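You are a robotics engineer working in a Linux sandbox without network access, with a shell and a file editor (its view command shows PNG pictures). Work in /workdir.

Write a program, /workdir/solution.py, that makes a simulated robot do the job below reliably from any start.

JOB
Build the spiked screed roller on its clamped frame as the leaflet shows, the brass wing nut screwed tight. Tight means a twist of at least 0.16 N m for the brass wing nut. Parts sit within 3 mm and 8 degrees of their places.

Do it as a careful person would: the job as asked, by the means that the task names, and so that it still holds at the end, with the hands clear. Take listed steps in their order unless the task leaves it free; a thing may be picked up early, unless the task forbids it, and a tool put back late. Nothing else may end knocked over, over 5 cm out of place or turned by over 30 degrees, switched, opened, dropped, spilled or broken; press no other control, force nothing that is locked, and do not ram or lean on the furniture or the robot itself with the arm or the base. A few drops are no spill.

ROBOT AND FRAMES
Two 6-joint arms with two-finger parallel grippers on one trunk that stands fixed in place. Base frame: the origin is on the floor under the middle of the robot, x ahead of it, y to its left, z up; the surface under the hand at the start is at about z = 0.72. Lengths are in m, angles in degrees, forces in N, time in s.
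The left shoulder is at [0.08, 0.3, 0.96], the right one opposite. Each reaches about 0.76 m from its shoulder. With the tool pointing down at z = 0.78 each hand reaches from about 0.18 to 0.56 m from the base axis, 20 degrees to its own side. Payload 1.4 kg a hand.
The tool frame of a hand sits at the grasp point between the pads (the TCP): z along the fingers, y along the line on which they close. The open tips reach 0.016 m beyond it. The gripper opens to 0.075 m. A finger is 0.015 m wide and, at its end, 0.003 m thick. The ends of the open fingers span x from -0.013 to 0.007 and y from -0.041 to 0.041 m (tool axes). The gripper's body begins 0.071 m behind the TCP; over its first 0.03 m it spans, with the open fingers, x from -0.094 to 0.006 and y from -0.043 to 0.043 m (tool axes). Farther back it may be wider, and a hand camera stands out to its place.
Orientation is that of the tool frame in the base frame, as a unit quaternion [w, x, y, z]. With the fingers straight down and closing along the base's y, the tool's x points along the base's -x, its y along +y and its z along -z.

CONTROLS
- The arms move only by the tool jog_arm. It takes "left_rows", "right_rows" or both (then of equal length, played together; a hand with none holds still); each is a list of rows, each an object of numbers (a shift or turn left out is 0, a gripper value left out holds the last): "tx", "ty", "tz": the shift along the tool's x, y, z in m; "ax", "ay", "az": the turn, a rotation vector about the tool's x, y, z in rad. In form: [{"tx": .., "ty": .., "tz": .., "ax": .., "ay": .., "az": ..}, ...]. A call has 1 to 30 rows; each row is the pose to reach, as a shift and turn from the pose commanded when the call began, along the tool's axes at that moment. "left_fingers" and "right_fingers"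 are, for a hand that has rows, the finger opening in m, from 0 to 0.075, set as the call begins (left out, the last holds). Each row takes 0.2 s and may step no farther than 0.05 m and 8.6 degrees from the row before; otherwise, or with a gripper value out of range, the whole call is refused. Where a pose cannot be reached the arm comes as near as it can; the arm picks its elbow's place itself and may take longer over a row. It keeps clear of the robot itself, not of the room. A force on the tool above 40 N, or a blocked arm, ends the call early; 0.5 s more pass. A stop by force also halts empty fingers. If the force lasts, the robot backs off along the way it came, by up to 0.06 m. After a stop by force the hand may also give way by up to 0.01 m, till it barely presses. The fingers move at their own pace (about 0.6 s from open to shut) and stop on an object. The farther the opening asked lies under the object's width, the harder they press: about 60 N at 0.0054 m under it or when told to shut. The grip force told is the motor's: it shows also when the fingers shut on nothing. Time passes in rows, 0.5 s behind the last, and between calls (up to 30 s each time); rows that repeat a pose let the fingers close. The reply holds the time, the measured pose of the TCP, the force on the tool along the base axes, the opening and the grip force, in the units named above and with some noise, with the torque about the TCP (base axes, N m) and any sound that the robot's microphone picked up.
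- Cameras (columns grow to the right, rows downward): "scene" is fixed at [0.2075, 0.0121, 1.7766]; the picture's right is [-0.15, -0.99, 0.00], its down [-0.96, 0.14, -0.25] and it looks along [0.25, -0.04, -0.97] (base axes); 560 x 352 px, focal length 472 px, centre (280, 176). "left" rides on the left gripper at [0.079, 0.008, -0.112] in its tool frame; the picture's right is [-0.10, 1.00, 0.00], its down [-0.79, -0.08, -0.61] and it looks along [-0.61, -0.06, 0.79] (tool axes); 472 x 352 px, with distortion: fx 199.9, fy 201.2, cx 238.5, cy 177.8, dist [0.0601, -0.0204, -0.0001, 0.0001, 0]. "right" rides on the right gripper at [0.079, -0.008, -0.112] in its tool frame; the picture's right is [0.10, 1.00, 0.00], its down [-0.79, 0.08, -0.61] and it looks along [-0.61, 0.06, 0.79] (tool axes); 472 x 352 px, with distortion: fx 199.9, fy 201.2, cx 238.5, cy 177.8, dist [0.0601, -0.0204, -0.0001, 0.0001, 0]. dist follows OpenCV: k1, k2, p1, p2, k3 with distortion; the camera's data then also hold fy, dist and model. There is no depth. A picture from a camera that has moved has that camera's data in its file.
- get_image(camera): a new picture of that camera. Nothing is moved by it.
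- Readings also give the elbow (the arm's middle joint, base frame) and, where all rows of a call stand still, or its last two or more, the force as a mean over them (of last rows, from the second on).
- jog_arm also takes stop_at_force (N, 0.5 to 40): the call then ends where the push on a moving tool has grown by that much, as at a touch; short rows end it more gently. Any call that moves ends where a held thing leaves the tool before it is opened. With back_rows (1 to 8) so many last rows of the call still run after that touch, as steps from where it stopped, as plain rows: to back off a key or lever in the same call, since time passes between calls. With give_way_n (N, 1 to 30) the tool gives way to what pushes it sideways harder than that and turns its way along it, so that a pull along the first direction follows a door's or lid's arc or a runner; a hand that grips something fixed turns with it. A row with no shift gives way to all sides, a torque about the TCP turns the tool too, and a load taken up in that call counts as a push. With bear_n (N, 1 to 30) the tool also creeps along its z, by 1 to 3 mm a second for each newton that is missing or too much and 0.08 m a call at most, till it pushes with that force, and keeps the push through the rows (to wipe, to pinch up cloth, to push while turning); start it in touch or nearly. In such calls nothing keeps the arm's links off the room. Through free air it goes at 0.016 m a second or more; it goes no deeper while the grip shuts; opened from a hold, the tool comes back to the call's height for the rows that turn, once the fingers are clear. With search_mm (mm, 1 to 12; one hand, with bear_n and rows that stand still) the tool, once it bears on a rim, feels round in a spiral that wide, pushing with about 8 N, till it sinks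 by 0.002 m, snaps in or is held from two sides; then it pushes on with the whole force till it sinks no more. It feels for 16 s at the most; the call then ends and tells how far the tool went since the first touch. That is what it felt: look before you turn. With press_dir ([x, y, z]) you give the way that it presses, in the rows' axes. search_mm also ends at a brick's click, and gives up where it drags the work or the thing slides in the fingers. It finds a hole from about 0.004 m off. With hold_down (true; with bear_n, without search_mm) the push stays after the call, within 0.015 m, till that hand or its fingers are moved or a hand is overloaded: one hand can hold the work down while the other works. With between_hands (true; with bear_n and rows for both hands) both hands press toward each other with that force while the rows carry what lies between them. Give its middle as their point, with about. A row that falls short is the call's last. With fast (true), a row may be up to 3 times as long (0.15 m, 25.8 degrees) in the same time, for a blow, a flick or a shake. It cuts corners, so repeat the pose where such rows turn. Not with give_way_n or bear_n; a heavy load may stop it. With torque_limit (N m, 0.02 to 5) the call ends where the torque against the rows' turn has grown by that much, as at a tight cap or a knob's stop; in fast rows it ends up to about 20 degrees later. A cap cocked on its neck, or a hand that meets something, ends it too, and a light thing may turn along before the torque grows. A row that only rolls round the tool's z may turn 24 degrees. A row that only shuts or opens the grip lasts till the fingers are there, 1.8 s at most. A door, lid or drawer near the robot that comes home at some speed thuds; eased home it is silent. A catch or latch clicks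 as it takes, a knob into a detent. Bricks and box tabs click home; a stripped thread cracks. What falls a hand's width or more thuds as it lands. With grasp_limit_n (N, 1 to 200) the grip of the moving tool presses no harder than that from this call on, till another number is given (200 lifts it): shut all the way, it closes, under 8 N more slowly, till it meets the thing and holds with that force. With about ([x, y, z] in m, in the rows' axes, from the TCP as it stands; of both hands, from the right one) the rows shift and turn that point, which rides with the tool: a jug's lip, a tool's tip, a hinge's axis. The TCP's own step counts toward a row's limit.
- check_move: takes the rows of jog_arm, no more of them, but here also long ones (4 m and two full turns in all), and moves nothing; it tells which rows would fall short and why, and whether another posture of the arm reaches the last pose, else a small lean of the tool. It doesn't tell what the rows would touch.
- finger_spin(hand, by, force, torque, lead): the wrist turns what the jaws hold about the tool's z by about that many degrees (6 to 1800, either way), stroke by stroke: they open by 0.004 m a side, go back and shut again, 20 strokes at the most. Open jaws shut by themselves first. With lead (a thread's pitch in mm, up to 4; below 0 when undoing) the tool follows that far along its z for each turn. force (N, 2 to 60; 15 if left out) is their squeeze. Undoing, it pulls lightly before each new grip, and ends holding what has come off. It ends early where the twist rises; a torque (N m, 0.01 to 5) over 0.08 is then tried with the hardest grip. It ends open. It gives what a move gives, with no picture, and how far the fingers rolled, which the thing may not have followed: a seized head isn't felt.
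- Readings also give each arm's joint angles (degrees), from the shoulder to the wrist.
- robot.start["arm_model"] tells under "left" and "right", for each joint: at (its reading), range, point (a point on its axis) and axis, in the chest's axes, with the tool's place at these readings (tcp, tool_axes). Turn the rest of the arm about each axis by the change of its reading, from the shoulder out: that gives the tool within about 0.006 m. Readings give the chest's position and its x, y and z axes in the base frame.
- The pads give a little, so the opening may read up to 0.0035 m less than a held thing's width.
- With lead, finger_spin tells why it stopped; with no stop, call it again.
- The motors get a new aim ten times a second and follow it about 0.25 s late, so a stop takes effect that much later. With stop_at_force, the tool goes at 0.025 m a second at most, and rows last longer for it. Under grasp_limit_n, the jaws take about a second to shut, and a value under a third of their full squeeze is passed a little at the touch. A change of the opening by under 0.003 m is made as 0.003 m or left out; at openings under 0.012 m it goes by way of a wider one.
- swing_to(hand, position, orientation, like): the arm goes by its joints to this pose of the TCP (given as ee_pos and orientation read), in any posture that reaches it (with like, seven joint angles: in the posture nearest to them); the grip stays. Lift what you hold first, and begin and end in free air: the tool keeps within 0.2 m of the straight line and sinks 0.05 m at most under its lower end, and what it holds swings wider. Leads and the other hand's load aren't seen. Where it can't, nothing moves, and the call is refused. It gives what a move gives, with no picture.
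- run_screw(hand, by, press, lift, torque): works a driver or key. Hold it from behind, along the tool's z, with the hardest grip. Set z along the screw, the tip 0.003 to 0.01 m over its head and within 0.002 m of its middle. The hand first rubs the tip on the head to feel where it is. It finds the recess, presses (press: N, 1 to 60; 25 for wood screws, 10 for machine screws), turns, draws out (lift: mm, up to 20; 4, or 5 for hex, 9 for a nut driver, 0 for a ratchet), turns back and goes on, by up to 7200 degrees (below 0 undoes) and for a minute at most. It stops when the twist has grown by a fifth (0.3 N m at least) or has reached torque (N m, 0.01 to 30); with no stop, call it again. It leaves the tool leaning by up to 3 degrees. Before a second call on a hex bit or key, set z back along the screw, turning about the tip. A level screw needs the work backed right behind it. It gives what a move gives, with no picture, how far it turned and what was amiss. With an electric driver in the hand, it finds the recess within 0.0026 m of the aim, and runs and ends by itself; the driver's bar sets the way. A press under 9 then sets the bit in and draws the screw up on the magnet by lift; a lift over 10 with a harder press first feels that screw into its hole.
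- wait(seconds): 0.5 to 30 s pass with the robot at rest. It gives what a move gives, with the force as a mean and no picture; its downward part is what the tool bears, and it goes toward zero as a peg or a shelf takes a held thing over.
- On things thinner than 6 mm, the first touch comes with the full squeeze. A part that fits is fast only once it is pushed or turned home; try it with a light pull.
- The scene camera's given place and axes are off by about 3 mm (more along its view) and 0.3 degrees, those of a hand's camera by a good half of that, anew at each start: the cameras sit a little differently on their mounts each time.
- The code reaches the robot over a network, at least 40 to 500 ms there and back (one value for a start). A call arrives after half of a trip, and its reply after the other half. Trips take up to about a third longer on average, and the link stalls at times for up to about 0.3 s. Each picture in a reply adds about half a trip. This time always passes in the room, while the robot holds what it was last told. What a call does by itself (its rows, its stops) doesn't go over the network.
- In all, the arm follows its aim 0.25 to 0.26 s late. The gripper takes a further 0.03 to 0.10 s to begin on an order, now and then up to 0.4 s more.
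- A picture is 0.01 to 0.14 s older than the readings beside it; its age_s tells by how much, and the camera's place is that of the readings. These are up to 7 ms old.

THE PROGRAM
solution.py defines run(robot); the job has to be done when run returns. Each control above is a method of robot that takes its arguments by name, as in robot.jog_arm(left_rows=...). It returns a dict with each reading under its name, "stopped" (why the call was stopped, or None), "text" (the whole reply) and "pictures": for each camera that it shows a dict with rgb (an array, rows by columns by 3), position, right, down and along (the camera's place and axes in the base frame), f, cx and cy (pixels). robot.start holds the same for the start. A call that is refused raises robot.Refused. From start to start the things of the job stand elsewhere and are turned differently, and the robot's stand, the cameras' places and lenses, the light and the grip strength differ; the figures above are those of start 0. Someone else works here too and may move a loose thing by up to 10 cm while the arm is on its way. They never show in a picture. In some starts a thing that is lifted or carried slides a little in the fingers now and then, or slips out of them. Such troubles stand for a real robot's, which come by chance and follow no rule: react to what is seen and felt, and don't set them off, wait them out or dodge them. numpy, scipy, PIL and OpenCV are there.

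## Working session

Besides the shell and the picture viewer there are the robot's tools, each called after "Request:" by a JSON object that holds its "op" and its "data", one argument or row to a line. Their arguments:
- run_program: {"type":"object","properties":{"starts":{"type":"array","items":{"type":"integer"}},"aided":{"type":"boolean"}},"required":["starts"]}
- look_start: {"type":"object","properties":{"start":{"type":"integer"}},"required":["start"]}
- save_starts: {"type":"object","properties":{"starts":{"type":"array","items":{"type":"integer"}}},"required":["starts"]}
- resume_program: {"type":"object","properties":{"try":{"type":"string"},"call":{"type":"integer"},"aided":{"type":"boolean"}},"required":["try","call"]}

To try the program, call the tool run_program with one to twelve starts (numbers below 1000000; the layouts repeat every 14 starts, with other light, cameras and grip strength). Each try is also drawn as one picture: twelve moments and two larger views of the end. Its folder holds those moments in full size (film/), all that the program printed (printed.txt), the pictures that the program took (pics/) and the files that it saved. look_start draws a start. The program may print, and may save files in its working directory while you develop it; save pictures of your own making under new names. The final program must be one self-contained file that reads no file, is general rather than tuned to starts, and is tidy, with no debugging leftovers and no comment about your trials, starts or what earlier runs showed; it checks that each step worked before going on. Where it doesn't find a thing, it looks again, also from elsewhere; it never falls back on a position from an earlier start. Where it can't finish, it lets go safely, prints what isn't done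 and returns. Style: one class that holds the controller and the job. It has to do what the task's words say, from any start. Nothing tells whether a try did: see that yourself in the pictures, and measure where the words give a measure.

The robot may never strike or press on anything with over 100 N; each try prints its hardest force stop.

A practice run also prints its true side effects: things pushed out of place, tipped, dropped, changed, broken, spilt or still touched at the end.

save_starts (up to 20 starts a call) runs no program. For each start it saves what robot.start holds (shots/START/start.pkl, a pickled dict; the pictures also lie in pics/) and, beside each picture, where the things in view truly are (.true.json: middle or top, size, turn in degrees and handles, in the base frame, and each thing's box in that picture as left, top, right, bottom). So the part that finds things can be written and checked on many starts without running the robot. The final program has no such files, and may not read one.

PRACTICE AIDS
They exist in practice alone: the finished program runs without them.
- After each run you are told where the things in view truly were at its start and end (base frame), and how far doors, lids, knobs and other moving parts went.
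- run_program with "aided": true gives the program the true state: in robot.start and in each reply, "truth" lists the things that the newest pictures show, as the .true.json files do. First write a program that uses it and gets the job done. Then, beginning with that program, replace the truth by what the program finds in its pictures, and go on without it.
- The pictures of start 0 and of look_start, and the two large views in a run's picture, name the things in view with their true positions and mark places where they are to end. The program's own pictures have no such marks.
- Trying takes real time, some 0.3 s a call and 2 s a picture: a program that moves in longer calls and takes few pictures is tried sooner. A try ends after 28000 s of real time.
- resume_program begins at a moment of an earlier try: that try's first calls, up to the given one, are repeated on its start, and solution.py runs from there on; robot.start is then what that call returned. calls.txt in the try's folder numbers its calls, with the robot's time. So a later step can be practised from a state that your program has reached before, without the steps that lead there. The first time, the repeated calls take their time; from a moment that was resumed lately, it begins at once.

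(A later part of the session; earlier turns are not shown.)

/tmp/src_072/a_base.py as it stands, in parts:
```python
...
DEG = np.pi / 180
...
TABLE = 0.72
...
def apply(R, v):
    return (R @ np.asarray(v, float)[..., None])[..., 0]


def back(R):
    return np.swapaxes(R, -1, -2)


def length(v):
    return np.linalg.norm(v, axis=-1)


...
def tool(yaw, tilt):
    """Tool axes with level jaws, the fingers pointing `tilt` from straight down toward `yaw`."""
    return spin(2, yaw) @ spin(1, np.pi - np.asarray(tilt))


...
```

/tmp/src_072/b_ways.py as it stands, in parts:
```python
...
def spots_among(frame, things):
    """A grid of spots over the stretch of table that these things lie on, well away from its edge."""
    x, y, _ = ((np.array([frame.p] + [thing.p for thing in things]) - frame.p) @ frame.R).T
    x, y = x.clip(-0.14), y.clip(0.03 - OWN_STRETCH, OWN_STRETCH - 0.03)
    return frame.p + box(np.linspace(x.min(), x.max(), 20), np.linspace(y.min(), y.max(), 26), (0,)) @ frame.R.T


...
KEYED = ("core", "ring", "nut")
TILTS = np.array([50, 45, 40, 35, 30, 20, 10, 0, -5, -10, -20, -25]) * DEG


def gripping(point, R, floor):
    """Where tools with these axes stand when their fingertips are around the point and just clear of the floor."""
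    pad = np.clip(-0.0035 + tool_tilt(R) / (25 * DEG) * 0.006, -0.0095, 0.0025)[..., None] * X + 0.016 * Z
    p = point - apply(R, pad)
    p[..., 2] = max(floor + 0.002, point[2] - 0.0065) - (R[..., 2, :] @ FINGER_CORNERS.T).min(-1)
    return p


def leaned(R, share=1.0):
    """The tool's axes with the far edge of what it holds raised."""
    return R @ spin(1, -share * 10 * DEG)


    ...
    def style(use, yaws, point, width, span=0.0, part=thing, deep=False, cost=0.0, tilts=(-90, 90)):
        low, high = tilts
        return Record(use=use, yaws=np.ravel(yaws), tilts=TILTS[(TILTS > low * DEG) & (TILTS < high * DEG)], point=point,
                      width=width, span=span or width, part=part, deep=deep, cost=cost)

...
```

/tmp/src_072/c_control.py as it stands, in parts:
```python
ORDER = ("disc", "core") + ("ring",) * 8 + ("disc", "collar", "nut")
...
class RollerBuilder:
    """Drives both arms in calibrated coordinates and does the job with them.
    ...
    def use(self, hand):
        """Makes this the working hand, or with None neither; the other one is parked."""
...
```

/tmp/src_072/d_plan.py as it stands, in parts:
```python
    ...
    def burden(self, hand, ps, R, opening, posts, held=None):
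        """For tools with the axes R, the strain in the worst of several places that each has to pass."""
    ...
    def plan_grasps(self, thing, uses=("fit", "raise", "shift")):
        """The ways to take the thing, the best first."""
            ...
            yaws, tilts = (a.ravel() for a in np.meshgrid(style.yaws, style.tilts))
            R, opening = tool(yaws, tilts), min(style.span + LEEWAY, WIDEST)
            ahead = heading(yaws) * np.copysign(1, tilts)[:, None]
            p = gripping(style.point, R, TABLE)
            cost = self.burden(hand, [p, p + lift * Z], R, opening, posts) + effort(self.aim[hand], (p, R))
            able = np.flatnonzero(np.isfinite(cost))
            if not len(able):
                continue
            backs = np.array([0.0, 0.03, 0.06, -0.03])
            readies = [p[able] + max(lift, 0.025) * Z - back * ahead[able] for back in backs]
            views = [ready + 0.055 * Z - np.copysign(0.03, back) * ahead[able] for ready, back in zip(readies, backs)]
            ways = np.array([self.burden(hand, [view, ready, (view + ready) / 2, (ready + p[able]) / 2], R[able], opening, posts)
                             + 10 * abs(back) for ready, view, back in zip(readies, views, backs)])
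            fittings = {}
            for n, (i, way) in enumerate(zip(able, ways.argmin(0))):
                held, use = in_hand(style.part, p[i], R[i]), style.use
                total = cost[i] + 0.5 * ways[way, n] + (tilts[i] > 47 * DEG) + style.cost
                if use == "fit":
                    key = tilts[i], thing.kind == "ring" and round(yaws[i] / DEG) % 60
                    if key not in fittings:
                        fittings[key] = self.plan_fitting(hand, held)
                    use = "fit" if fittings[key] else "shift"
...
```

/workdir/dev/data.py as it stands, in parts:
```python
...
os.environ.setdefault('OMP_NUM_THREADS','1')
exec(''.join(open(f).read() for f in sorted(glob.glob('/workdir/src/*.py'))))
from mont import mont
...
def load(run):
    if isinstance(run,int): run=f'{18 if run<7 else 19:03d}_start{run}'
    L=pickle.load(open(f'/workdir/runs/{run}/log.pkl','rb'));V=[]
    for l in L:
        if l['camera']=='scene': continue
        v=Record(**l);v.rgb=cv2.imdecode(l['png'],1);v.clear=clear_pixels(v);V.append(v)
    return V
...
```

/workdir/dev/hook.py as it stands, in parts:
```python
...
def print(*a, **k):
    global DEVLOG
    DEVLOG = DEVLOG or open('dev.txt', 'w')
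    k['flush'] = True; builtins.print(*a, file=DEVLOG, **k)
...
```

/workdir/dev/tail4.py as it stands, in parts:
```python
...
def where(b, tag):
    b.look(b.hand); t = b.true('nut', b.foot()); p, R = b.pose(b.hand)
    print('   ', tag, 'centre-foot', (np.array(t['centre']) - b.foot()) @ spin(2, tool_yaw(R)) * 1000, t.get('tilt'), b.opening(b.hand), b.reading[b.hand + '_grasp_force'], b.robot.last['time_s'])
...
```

View /workdir/runs/072_start400/film.png

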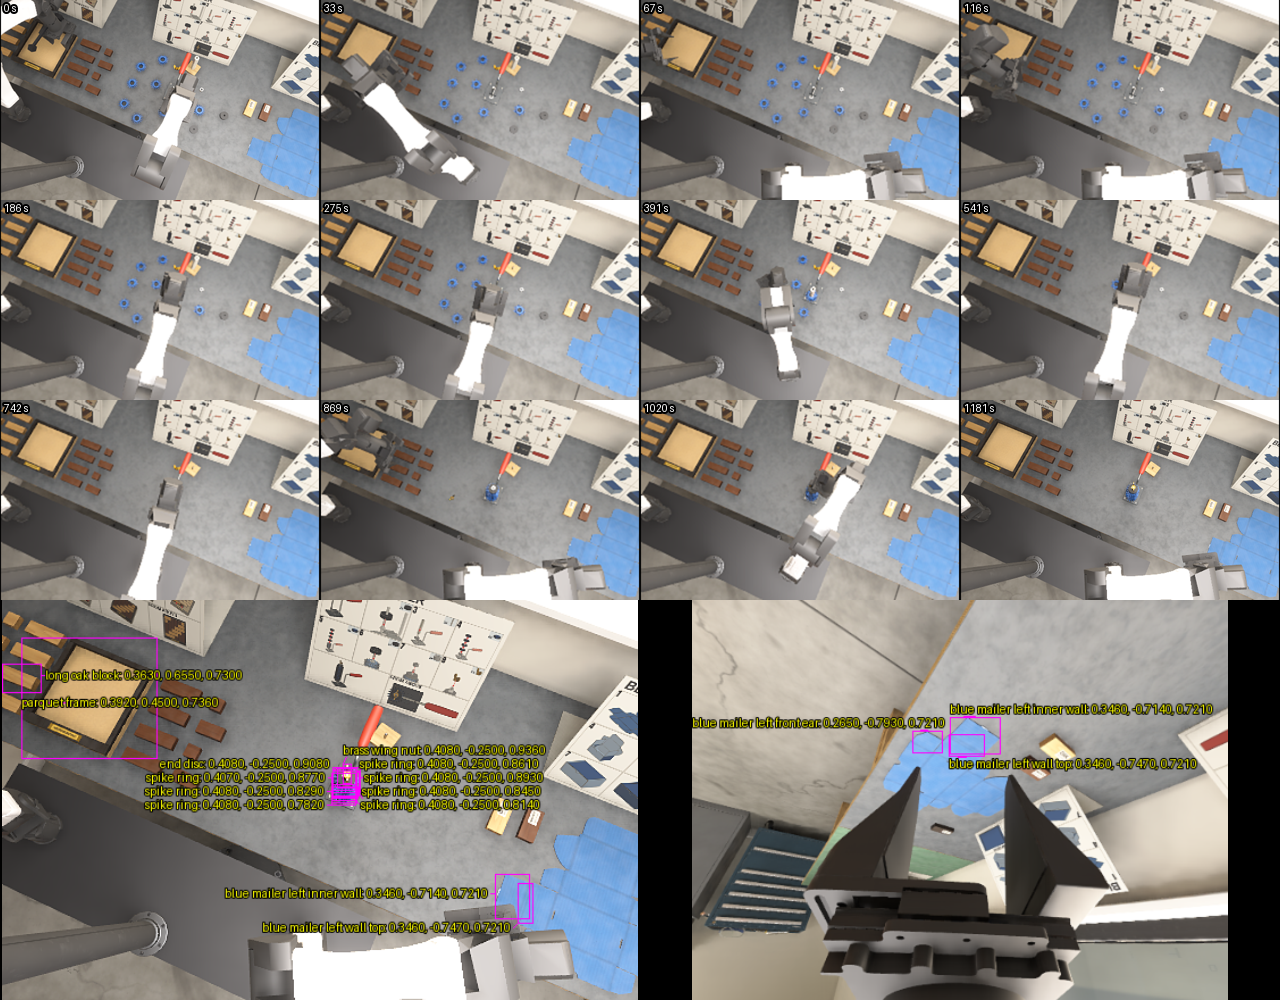

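```bash
cd /workdir; cat dev/seq.py; ls runs/072_start400 runs/072_start400/film; python dev/seq.py runs/072_start400 | tail -60 | cut -c1-220; grep -il "thud\|crack" runs/072_*/calls.txt
```

```text
import sys,glob,os
d=sys.argv[1]; a=int(sys.argv[2]) if len(sys.argv)>2 else 0
L=[l.split() for l in open(d+'/calls.txt')]
P=sorted(glob.glob(d+'/pics/*.png'),key=lambda f:int(os.path.basename(f).split('_')[0])); P=[p for p in P if not os.path.basename(p).startswith('000_')]
ab=dict(jog_arm='j',get_image='I',check_move='c',swing_to='S',wait='w'); out=''; k=0
for l in L:
    s=ab[l[3]]
    if s=='I':
        n,h=os.path.basename(P[k])[:-4].split('_'); k+=1; s='[%s:%s%s %.0fs]'%(l[0],n,h[0].upper(),float(l[1]))
    if int(l[0])>=a: out+=s
import re
print(re.sub(r'(S+w\[[^\]]*\])+',' SURVEY ',out))
runs/072_start400:
calls.txt
film
film.png
pics
printed.txt
solution.py

runs/072_start400/film:
00_0s.png
01_33s.png
02_67s.png
03_116s.png
04_186s.png
05_275s.png
06_391s.png
07_541s.png
08_742s.png
09_869s.png
10_1020s.png
11_1181s.png
jSj SURVEY Sjcj[137:159R 166s]j[139:161R 167s]jjjjcjj[147:170R 178s]jjjjjjjjjjjjcj[162:187R 203s]jcj[166:192R 209s]jj[169:195R 211s]jjjjjjcjjj[180:207R 227s]jjjjjjjjjjjjjjjjjcj[200:229R 259s]jcj[204:234R 277s]jjj[208:238
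```

```bash
cd /workdir && python dev/seq.py runs/072_start400 505 | cut -c1-1500; cat dev/mont.py; head -5 runs/072_start400/calls.txt
```

```text
jjjjcj[511:559R 765s]jcj[515:563R 771s]j[517:565R 773s]jjjjjjjjcjjjjjjjjjcj[538:587R 804s]cj[541:590R 806s]jj[544:593R 809s]jjjjjj[551:600R 818s]cjjjjjjjjcj[563:613R 836s]jcj[567:617R 841s]cj[570:620R 843s]cj[573:623R 846s]cj[576:626R 848s]cj[579:629R 849s]cj SURVEY Scj[655:707R 920s]j[657:709R 922s]jjjjjcjj[666:718R 934s]jjjjjjjjjjjjjjjjjjjjjjjjjjjjjjcj[699:752R 976s]jcjj[704:757R 980s]jjjjjjjjjjjjjjjjjjjjjjjjjjjjjjjjjjjjjjjjjjjjjjjjjjjjjjjjjcj[764:820R 1177s]jcj
import sys,glob,cv2,numpy as np
def mont(ims,cols,out,scale=1,labels=None):
    H=max(i.shape[0] for i in ims);W=max(i.shape[1] for i in ims)
    o=[]
    for k,i in enumerate(ims):
        c=np.zeros((H,W,3),np.uint8);c[:i.shape[0],:i.shape[1]]=i
        c=cv2.resize(c,None,fx=scale,fy=scale,interpolation=cv2.INTER_CUBIC if scale>1 else cv2.INTER_AREA)
        if labels: cv2.putText(c,str(labels[k]),(3,14),0,0.5,(0,255,255),1)
        o.append(c)
    while len(o)%cols:o.append(np.zeros_like(o[0]))
    cv2.imwrite(out,np.vstack([np.hstack(o[r:r+cols]) for r in range(0,len(o),cols)]))
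if __name__=='__main__':
    cols=int(sys.argv[1]);sc=float(sys.argv[2]);fs=sys.argv[3:]
    mont([cv2.imread(f) for f in fs],cols,'/workdir/v/a.png',sc,[f.split('/')[-1][:-4] for f in fs])
1 1.9 s jog_arm
2 3.4 s swing_to
3 5.3 s jog_arm
4 6.8 s swing_to
5 8.9 s swing_to
```

```bash
cd /workdir && p=runs/072_start400/pics; python dev/mont.py 3 0.9 $p/587_right.png $p/590_right.png $p/593_right.png $p/600_right.png $p/613_right.png $p/617_right.png $p/707_right.png $p/718_right.png $p/820_right.png
```

```text
(no output)
```

View /workdir/v/a.png

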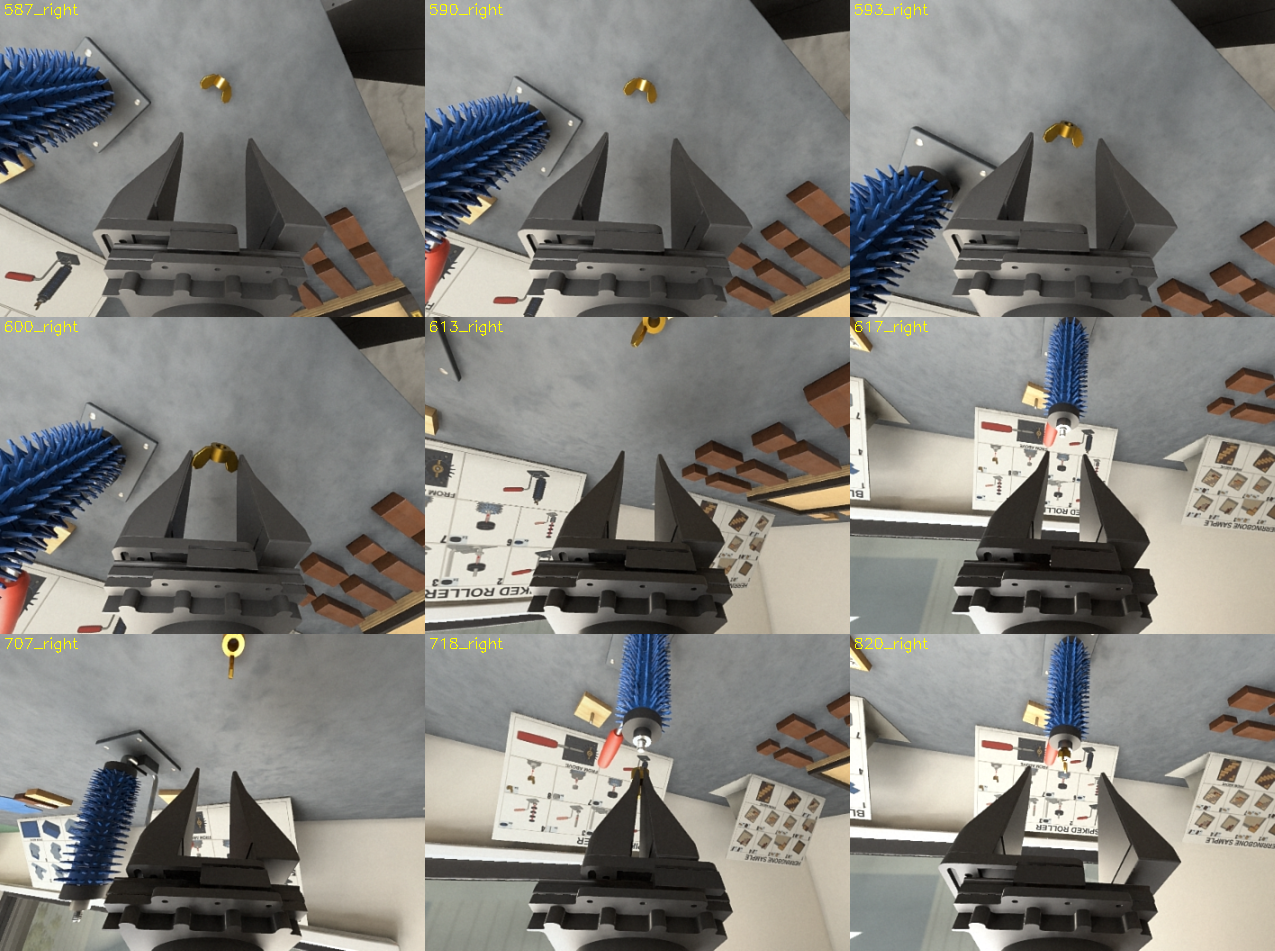

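```bash
cd /workdir && cat runs/0[5-7]*/dev.txt runs/064*/printed.txt runs/072*/printed.txt | grep -E "^Setback|HEARD|STOP " | sed -E 's/[0-9]+/N/g' | cut -c1-110 | sort | uniq -c | sort -rn | head -30; grep -l "left the tool" runs/*/dev.txt runs/*/printed.txt
```

```text
     34   STOP N jog_arm stopped in row N (left hand): the force on the tool passed its limit at N N (the readings are
     31 Setback: a move was stopped: stopped in row N (left hand): the force on the tool passed its limit at N N (the 
     15   STOP N jog_arm stopped in row N (right hand): the torque grew by the amount asked; the commanded pose is now
     13 Setback: a move was stopped: dropped
     13   HEARD N thud
     11 Setback: the ring does not go onto the axle
      9 Setback: there is no clear way to park the right hand
      8   STOP N jog_arm stopped in row N (right hand): the held thing left the tool; the commanded pose is now the me
      8   STOP N jog_arm stopped in row N (left hand): the torque grew by the amount asked; the commanded pose is now 
      7 Setback: the nut is not where it was
      7 Setback: the nut cannot be taken in a useful way
      7 Setback: a move was stopped: stopped in row N (right hand): the held thing left the tool; the commanded pose i
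      6 Setback: the collar has slid in the fingers
      5 Setback: the nut does not show on the axle
      4 Setback: the core is not where it was
      3 Setback: the ring is not where it was
      3 Setback: the ring has slid in the fingers
      3 Setback: a move was stopped: stopped in row N (right hand): the force on the tool passed its limit at N N (the
      3   STOP N jog_arm stopped in row N (left hand): the held thing left the tool; the commanded pose is now the mea
      2 Setback: the ring does not show in its place
      2 Setback: the ring cannot be taken in a useful way
      2 Setback: the core cannot be held over the axle
      2 Setback: a move was stopped: stopped in row N (left hand): the held thing left the tool; the commanded pose is
      2   STOP SHORT N ["right hand out of reach, approached as far as the arm can: row N (row N: the arm would meet t
      1 Setback: the nut does not show in its place
      1 Setback: the fingers missed the nut
      1 Setback: the disc is not where it was
      1 Setback: the disc cannot be taken in a useful way
      1 Setback: the collar cannot be reached
      1   STOP N jog_arm stopped in row N (right hand): the force on the tool passed its limit at N N (the readings ar
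runs/027_start0/dev.txt
runs/030_start0/dev.txt
runs/037_start0/dev.txt
runs/043_start3/dev.txt
runs/043_start4/dev.txt
runs/045_start4/dev.txt
runs/046_start4/dev.txt
runs/050_start8/dev.txt
runs/051_start14/dev.txt
runs/056_start40/dev.txt
runs/057_start100/dev.txt
runs/057_start102/dev.txt
runs/063_start216/dev.txt
runs/013_start0/printed.txt
runs/064_start308/printed.txt
```

```bash
cd /workdir && cat > /tmp/t.py <<'E'
exec(open('/workdir/dev/data.py').read())
for tilt in TILTS:
    R=tool(0,tilt);pt=np.array([0,0,TABLE]);p=gripping(pt,R,TABLE);ahead=X*np.copysign(1,tilt);out=[]
    for b,m in ((0,.03),(.03,.03),(.06,.03),(0,0),(-.03,0),(-.03,-.03)):
        v=p+.08*Z-(b+m)*ahead;ray=R.T@(pt+.005*Z-v)-[.079,0,-.112]
        out.append((np.arctan2(ray[0],ray[2])-np.arctan2(-.61,.79))/DEG)
    print(round(tilt/DEG),np.round(out))
E
python /tmp/t.py
```

```text
50 [28. 24. 21. 33. 39. 47.]
45 [26. 22. 19. 31. 38. 46.]
40 [24. 20. 17. 30. 37. 45.]
35 [23. 18. 14. 28. 35. 44.]
30 [21. 16. 12. 27. 34. 43.]
20 [17. 12.  7. 23. 31. 39.]
10 [13.  7.  3. 20. 27. 35.]
0 [ 9.  3. -2. 16. 23. 31.]
-5 [21. 29. 37. 14.  7.  1.]
-10 [20. 27. 35. 12.  5. -1.]
-20 [16. 23. 30.  8.  1. -6.]
-25 [14. 21. 28.  6. -1. -8.]
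```

```bash
cd /workdir && cat > /tmp/e.py <<'E'
import sys
sys.path.insert(0,'/workdir/dev'); from sub import sub
sub('src/d_plan.py','''            backs = np.array([0.0, 0.03, 0.06, -0.03])
            readies = [p[able] + max(lift, 0.025) * Z - back * ahead[able] for back in backs]
            views = [ready + 0.055 * Z - np.copysign(0.03, back) * ahead[able] for ready, back in zip(readies, backs)]
            ways = np.array([self.burden(hand, [view, ready, (view + ready) / 2, (ready + p[able]) / 2], R[able], opening, posts)
                             + 10 * abs(back) for ready, view, back in zip(readies, views, backs)])
''','''            readies = [p[able] + max(lift, 0.025) * Z - near * ahead[able] for near, _ in RUN_INS]
            views = [p[able] + (max(lift, 0.025) + 0.055) * Z - far * ahead[able] for _, far in RUN_INS]
            ways = np.array([self.burden(hand, [view, ready, (view + ready) / 2, (ready + p[able]) / 2], R[able], opening, posts)
                             + squint(view, R[able], style.point) + 10 * abs(far - 0.03)
                             for ready, view, (_, far) in zip(readies, views, RUN_INS)])
''')
sub('src/b_ways.py','''def leaned(R, share=1.0):''','''def squint(p, R, point):
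    """What it costs that a point lies toward the edge of the picture when the tool is at these poses."""
    ray = apply(back(R), point - p) - CAMERA_PLACE
    off = np.arccos(ray @ CAMERA_AXIS / length(ray))
    return np.where(off < 40 * DEG, ((off - 32 * DEG) / (3 * DEG)).clip(0) ** 2, np.inf)


def leaned(R, share=1.0):''')
sub('src/b_ways.py','''-5, -10, -20, -25]) * DEG
''','''-5, -10, -20, -25]) * DEG
CAMERA_PLACE, CAMERA_AXIS = np.array([0.079, 0, -0.112]), np.array([-0.61, 0, 0.79])
# Ways in to a grasp: how far behind it the hand is for its last look and for its first.
RUN_INS = ((0, 0.03), (0.03, 0.06), (0.06, 0.09), (0, 0), (-0.03, -0.03), (-0.03, -0.06))
''')
E
python /tmp/e.py; cat dev/t_plan.py; ls /tmp/world*.pkl
```

```text
exec(open('/workdir/dev/data.py').read())
import time
def world(i):
    b=RollerBuilder.__new__(RollerBuilder);vars(b).update(pickle.load(open(f'/tmp/world{i}.pkl','rb')));b.bare_spots=spots_among(b.frame,b.loose);b.chance=np.random.default_rng(0);return b
def go(b,hand,pose):
    w=next(b.ways(hand,pose),None)
    b.aim[hand]=pose
    return '!' if w is None else ''
if __name__=='__main__':
  for i in map(int,sys.argv[1:]):
    b=world(i);t=time.time();out=[]
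    for kind in ORDER:
        for k in range(6):
            G=sorted((g for t_ in b.loose if t_.kind==kind for g in b.plan_grasps(t_)[:1]),key=lambda g:g.cost)
            if not G or G[0].cost>18:
                D=[d for t_ in b.loose if t_.kind==kind for o in ((0,.0464) if kind=='nut' else (0,)) for d in b.plan_drags(t_,o)[:1]];D.sort(key=lambda d:d.cost)
                if D and (not G or D[0].cost<G[0].cost):
                    d=D[0];h=d.hand;s=''
                    if b.hand not in (None,h): s+=go(b,b.hand,PARKED[b.hand])
                    b.hand=h;b.reading[h+'_gripper_width']=0;s+=go(b,h,(d.view,d.R));b.aim[h]=(d.view+d.onward,d.R);d.thing.p=d.thing.p+d.onward
                    out.append(s+'%s%s[DRAG %s tilt %.0f ysl %.1f]%.0f'%(kind[:2],h[0].upper(),(d.onward[:2]*1000).round(),np.arccos(-d.R[2,2])/DEG,d.R[2,1],d.cost));continue
            if not G:
                th=[t_ for t_ in b.loose if t_.kind==kind][0];out.append('%s NONE %s'%(kind,((th.p-b.frame.p)@b.frame.R*1000)[:2].round()));b.loose.remove(next(t_ for t_ in b.loose if t_ is th)) if False else None
                b.loose=[t_ for t_ in b.loose if t_ is not th];break
            g=G[0];h=g.hand;s=''
            if b.hand not in (None,h): s+=go(b,b.hand,PARKED[b.hand])
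            b.hand=h;b.reading[h+'_gripper_width']=g.opening;s+=go(b,h,(g.view,g.R))
            b.loose=[t_ for t_ in b.loose if t_ is not g.thing];b.held=g.held;b.reading[h+'_gripper_width']=g.width
            s+='%s%s%s%.0f/%.0f'%(kind[:2],h[0].upper(),'' if g.use=='fit' else '['+g.use+']',tool_tilt(g.R)/DEG,g.cost)
            if g.use=='fit':
                f=b.plan_fitting(h,g.held)
                if f: s+=go(b,h,(at_height(b.frame.p,TIP+.025)-f.R@g.held.p,f.R))
                else: s+='NOFIT'
                b.held=None;out.append(s);break
            O=b.plan_set_down(h,g.held,g.use=='raise')
            if not O: out.append(s+'NODOWN');b.held=None;break
            s+=go(b,h,(O[0].p+.06*Z,O[0].R))+'>%.0f'%O[0].cost;b.loose.append(O[0].lands);b.held=None;out.append(s)
        b.built.append(kind)
    print(i,'%.0fs'%(time.time()-t),' '.join(out),flush=True)
/tmp/world.pkl
/tmp/world0.pkl
/tmp/world1.pkl
/tmp/world10.pkl
/tmp/world11.pkl
/tmp/world12.pkl
/tmp/world13.pkl
/tmp/world2.pkl
/tmp/world3.pkl
/tmp/world4.pkl
/tmp/world5.pkl
/tmp/world6.pkl
/tmp/world7.pkl
/tmp/world8.pkl
/tmp/world9.pkl
/tmp/world_sv_0.pkl
/tmp/world_sv_1.pkl
/tmp/world_sv_10.pkl
/tmp/world_sv_101.pkl
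/tmp/world_sv_102.pkl
/tmp/world_sv_105.pkl
/tmp/world_sv_106.pkl
/tmp/world_sv_11.pkl
/tmp/world_sv_12.pkl
/tmp/world_sv_13.pkl
/tmp/world_sv_2.pkl
/tmp/world_sv_24.pkl
/tmp/world_sv_27.pkl
/tmp/world_sv_3.pkl
/tmp/world_sv_4.pkl
/tmp/world_sv_5.pkl
/tmp/world_sv_6.pkl
/tmp/world_sv_7.pkl
/tmp/world_sv_8.pkl
/tmp/world_sv_9.pkl
```

```bash
cd /workdir && cat > /tmp/t.py <<'E'
import sys
src=sys.argv[1]
exec(open('/workdir/dev/data.py').read().replace('/workdir/src',src))
for i in range(14):
    b=RollerBuilder.__new__(RollerBuilder);vars(b).update(pickle.load(open(f'/tmp/world{i}.pkl','rb')));b.bare_spots=spots_among(b.frame,b.loose);b.chance=np.random.default_rng(0)
    out=[]
    for kind in ORDER:
        G=sorted((g for t_ in b.loose if t_.kind==kind for g in b.plan_grasps(t_)[:1]),key=lambda g:g.cost)
        th=G[0].thing if G else [t for t in b.loose if t.kind==kind][0]
        out.append('%s%s%.0f'%(kind[0],'' if G[0].use=='fit' else G[0].use[0].upper(),G[0].cost) if G else kind[0]+'--')
        b.loose=[t for t in b.loose if t is not th];b.built.append(kind)
    print(i,' '.join(out),flush=True)
E
(python /tmp/t.py /tmp/src_072 > /tmp/o1.txt &  python /tmp/t.py /workdir/src > /tmp/o2.txt; wait); paste -d'\n' /tmp/o1.txt /tmp/o2.txt
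```

```text
Still running in the background as job /tmp/bash_jobs.1000/ee29453d5b34 (pid 13377).
```

```bash
cd /workdir; cat /tmp/bash_jobs.1000/ee29453d5b34/rc; paste -d'\n' /tmp/o1.txt /tmp/o2.txt; ps aux | grep "t.py" | head -5; diff <(cat src/*.py) solution.py | head -40
```

```text
0
0 d4 c1 r3 r3 r3 r2 r2 r1 r2 r5 d1 c1 nS14
0 d4 c1 r3 r3 r3 r2 r2 r1 r2 r5 d1 c1 nS14
1 d3 c1 r3 r3 r3 r2 r2 r2 r2 r2 d1 c2 nR1
1 d3 c1 r3 r3 r3 r2 r2 r2 r2 r2 d1 c2 nR1
2 d4 c9 r3 r3 r2 r2 r2 r1 r1 r2 d1 c2 nR8
2 d4 c9 r3 r3 r2 r2 r2 r1 r1 r2 d1 c2 nR8
3 d4 c1 r3 r3 r3 r2 r2 r2 r2 r3 d2 c2 nR11
3 d4 c1 r3 r3 r3 r2 r2 r2 r2 r3 d2 c2 nR8
4 d4 c2 r3 r3 r2 r2 r1 r1 r2 r-- d1 c1 nR1
4 d4 c2 r3 r3 r2 r2 r1 r1 r2 r-- d1 c1 nR1
5 d3 c1 r3 r3 r3 r2 r2 r2 r2 r2 d1 c1 nS18
5 d3 c1 r3 r3 r3 r2 r2 r2 r2 r2 d1 c1 nS18
6 d4 c2 r3 r3 r2 r2 r2 r1 r1 r4 d1 c1 nR2
6 d4 c2 r3 r3 r2 r2 r2 r1 r1 r4 d1 c1 nR2
7 d4 c1 r3 r3 r2 r2 r2 r2 r4 r5 d-- c2 nR4
7 d4 c1 r3 r3 r2 r2 r2 r2 r4 r5 d-- c2 nR5
8 d3 c4 r3 r3 r2 r2 r2 r2 r2 r3 d1 c1 nS15
8 d3 c4 r3 r3 r2 r2 r2 r2 r2 r2 d1 c1 nS15
9 d4 c2 r3 r3 r2 r2 r2 r2 r2 r2 d4 c1 nR1
9 d4 c2 r3 r3 r2 r2 r2 r2 r2 r2 d4 c1 nR1
10 d4 c2 r3 r3 r2 r2 r2 r2 r2 r2 d1 c2 nR4
10 d4 c2 r3 r3 r2 r2 r2 r2 r2 r2 d1 c2 nR4
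11 d3 c1 r4 r3 r3 r2 r2 r2 r2 r2 d1 c1 nS14
11 d3 c1 r4 r3 r3 r2 r2 r2 r2 r2 d1 c1 nS14
12 d4 c1 r3 r3 r3 r2 r2 r2 r2 r5 d3 c-- n--
12 d4 c1 r3 r3 r3 r2 r2 r2 r2 r5 d3 c-- n--
13 d4 c2 r3 r3 r2 r2 r1 r1 r2 r2 d2 c2 nS13
13 d4 c2 r3 r3 r2 r2 r1 r1 r2 r2 d2 c2 nS13
agent    13408  0.0  0.0   4320  2684 ?        S    15:57   0:00 grep t.py
789,791d788
< CAMERA_PLACE, CAMERA_AXIS = np.array([0.079, 0, -0.112]), np.array([-0.61, 0, 0.79])
< # Ways in to a grasp: how far behind it the hand is for its last look and for its first.
< RUN_INS = ((0, 0.03), (0.03, 0.06), (0.06, 0.09), (0, 0), (-0.03, -0.03), (-0.03, -0.06))
802,808d798
< def squint(p, R, point):
<     """What it costs that a point lies toward the edge of the picture when the tool is at these poses."""
<     ray = apply(back(R), point - p) - CAMERA_PLACE
<     off = np.arccos(ray @ CAMERA_AXIS / length(ray))
<     return np.where(off < 40 * DEG, ((off - 32 * DEG) / (3 * DEG)).clip(0) ** 2, np.inf)
< 
< 
1312,1313c1302,1304
<             readies = [p[able] + max(lift, 0.025) * Z - near * ahead[able] for near, _ in RUN_INS]
<             views = [p[able] + (max(lift, 0.025) + 0.055) * Z - far * ahead[able] for _, far in RUN_INS]
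---
>             backs = np.array([0.0, 0.03, 0.06, -0.03])
>             readies = [p[able] + max(lift, 0.025) * Z - back * ahead[able] for back in backs]
>             views = [ready + 0.055 * Z - np.copysign(0.03, back) * ahead[able] for ready, back in zip(readies, backs)]
1315,1316c1306
<                              + squint(view, R[able], style.point) + 10 * abs(far - 0.03)
<                              for ready, view, (_, far) in zip(readies, views, RUN_INS)])
---
>                              + 10 * abs(back) for ready, view, back in zip(readies, views, backs)])
```

```bash
cd /workdir && cat src/*.py > solution.py && python -m py_compile solution.py && python dev/unused.py; rm -rf /tmp/src_073; cp -r src /tmp/src_073
```

```text
method __init__
fn run
undefined []
unused imports []
longest 139 1907
```

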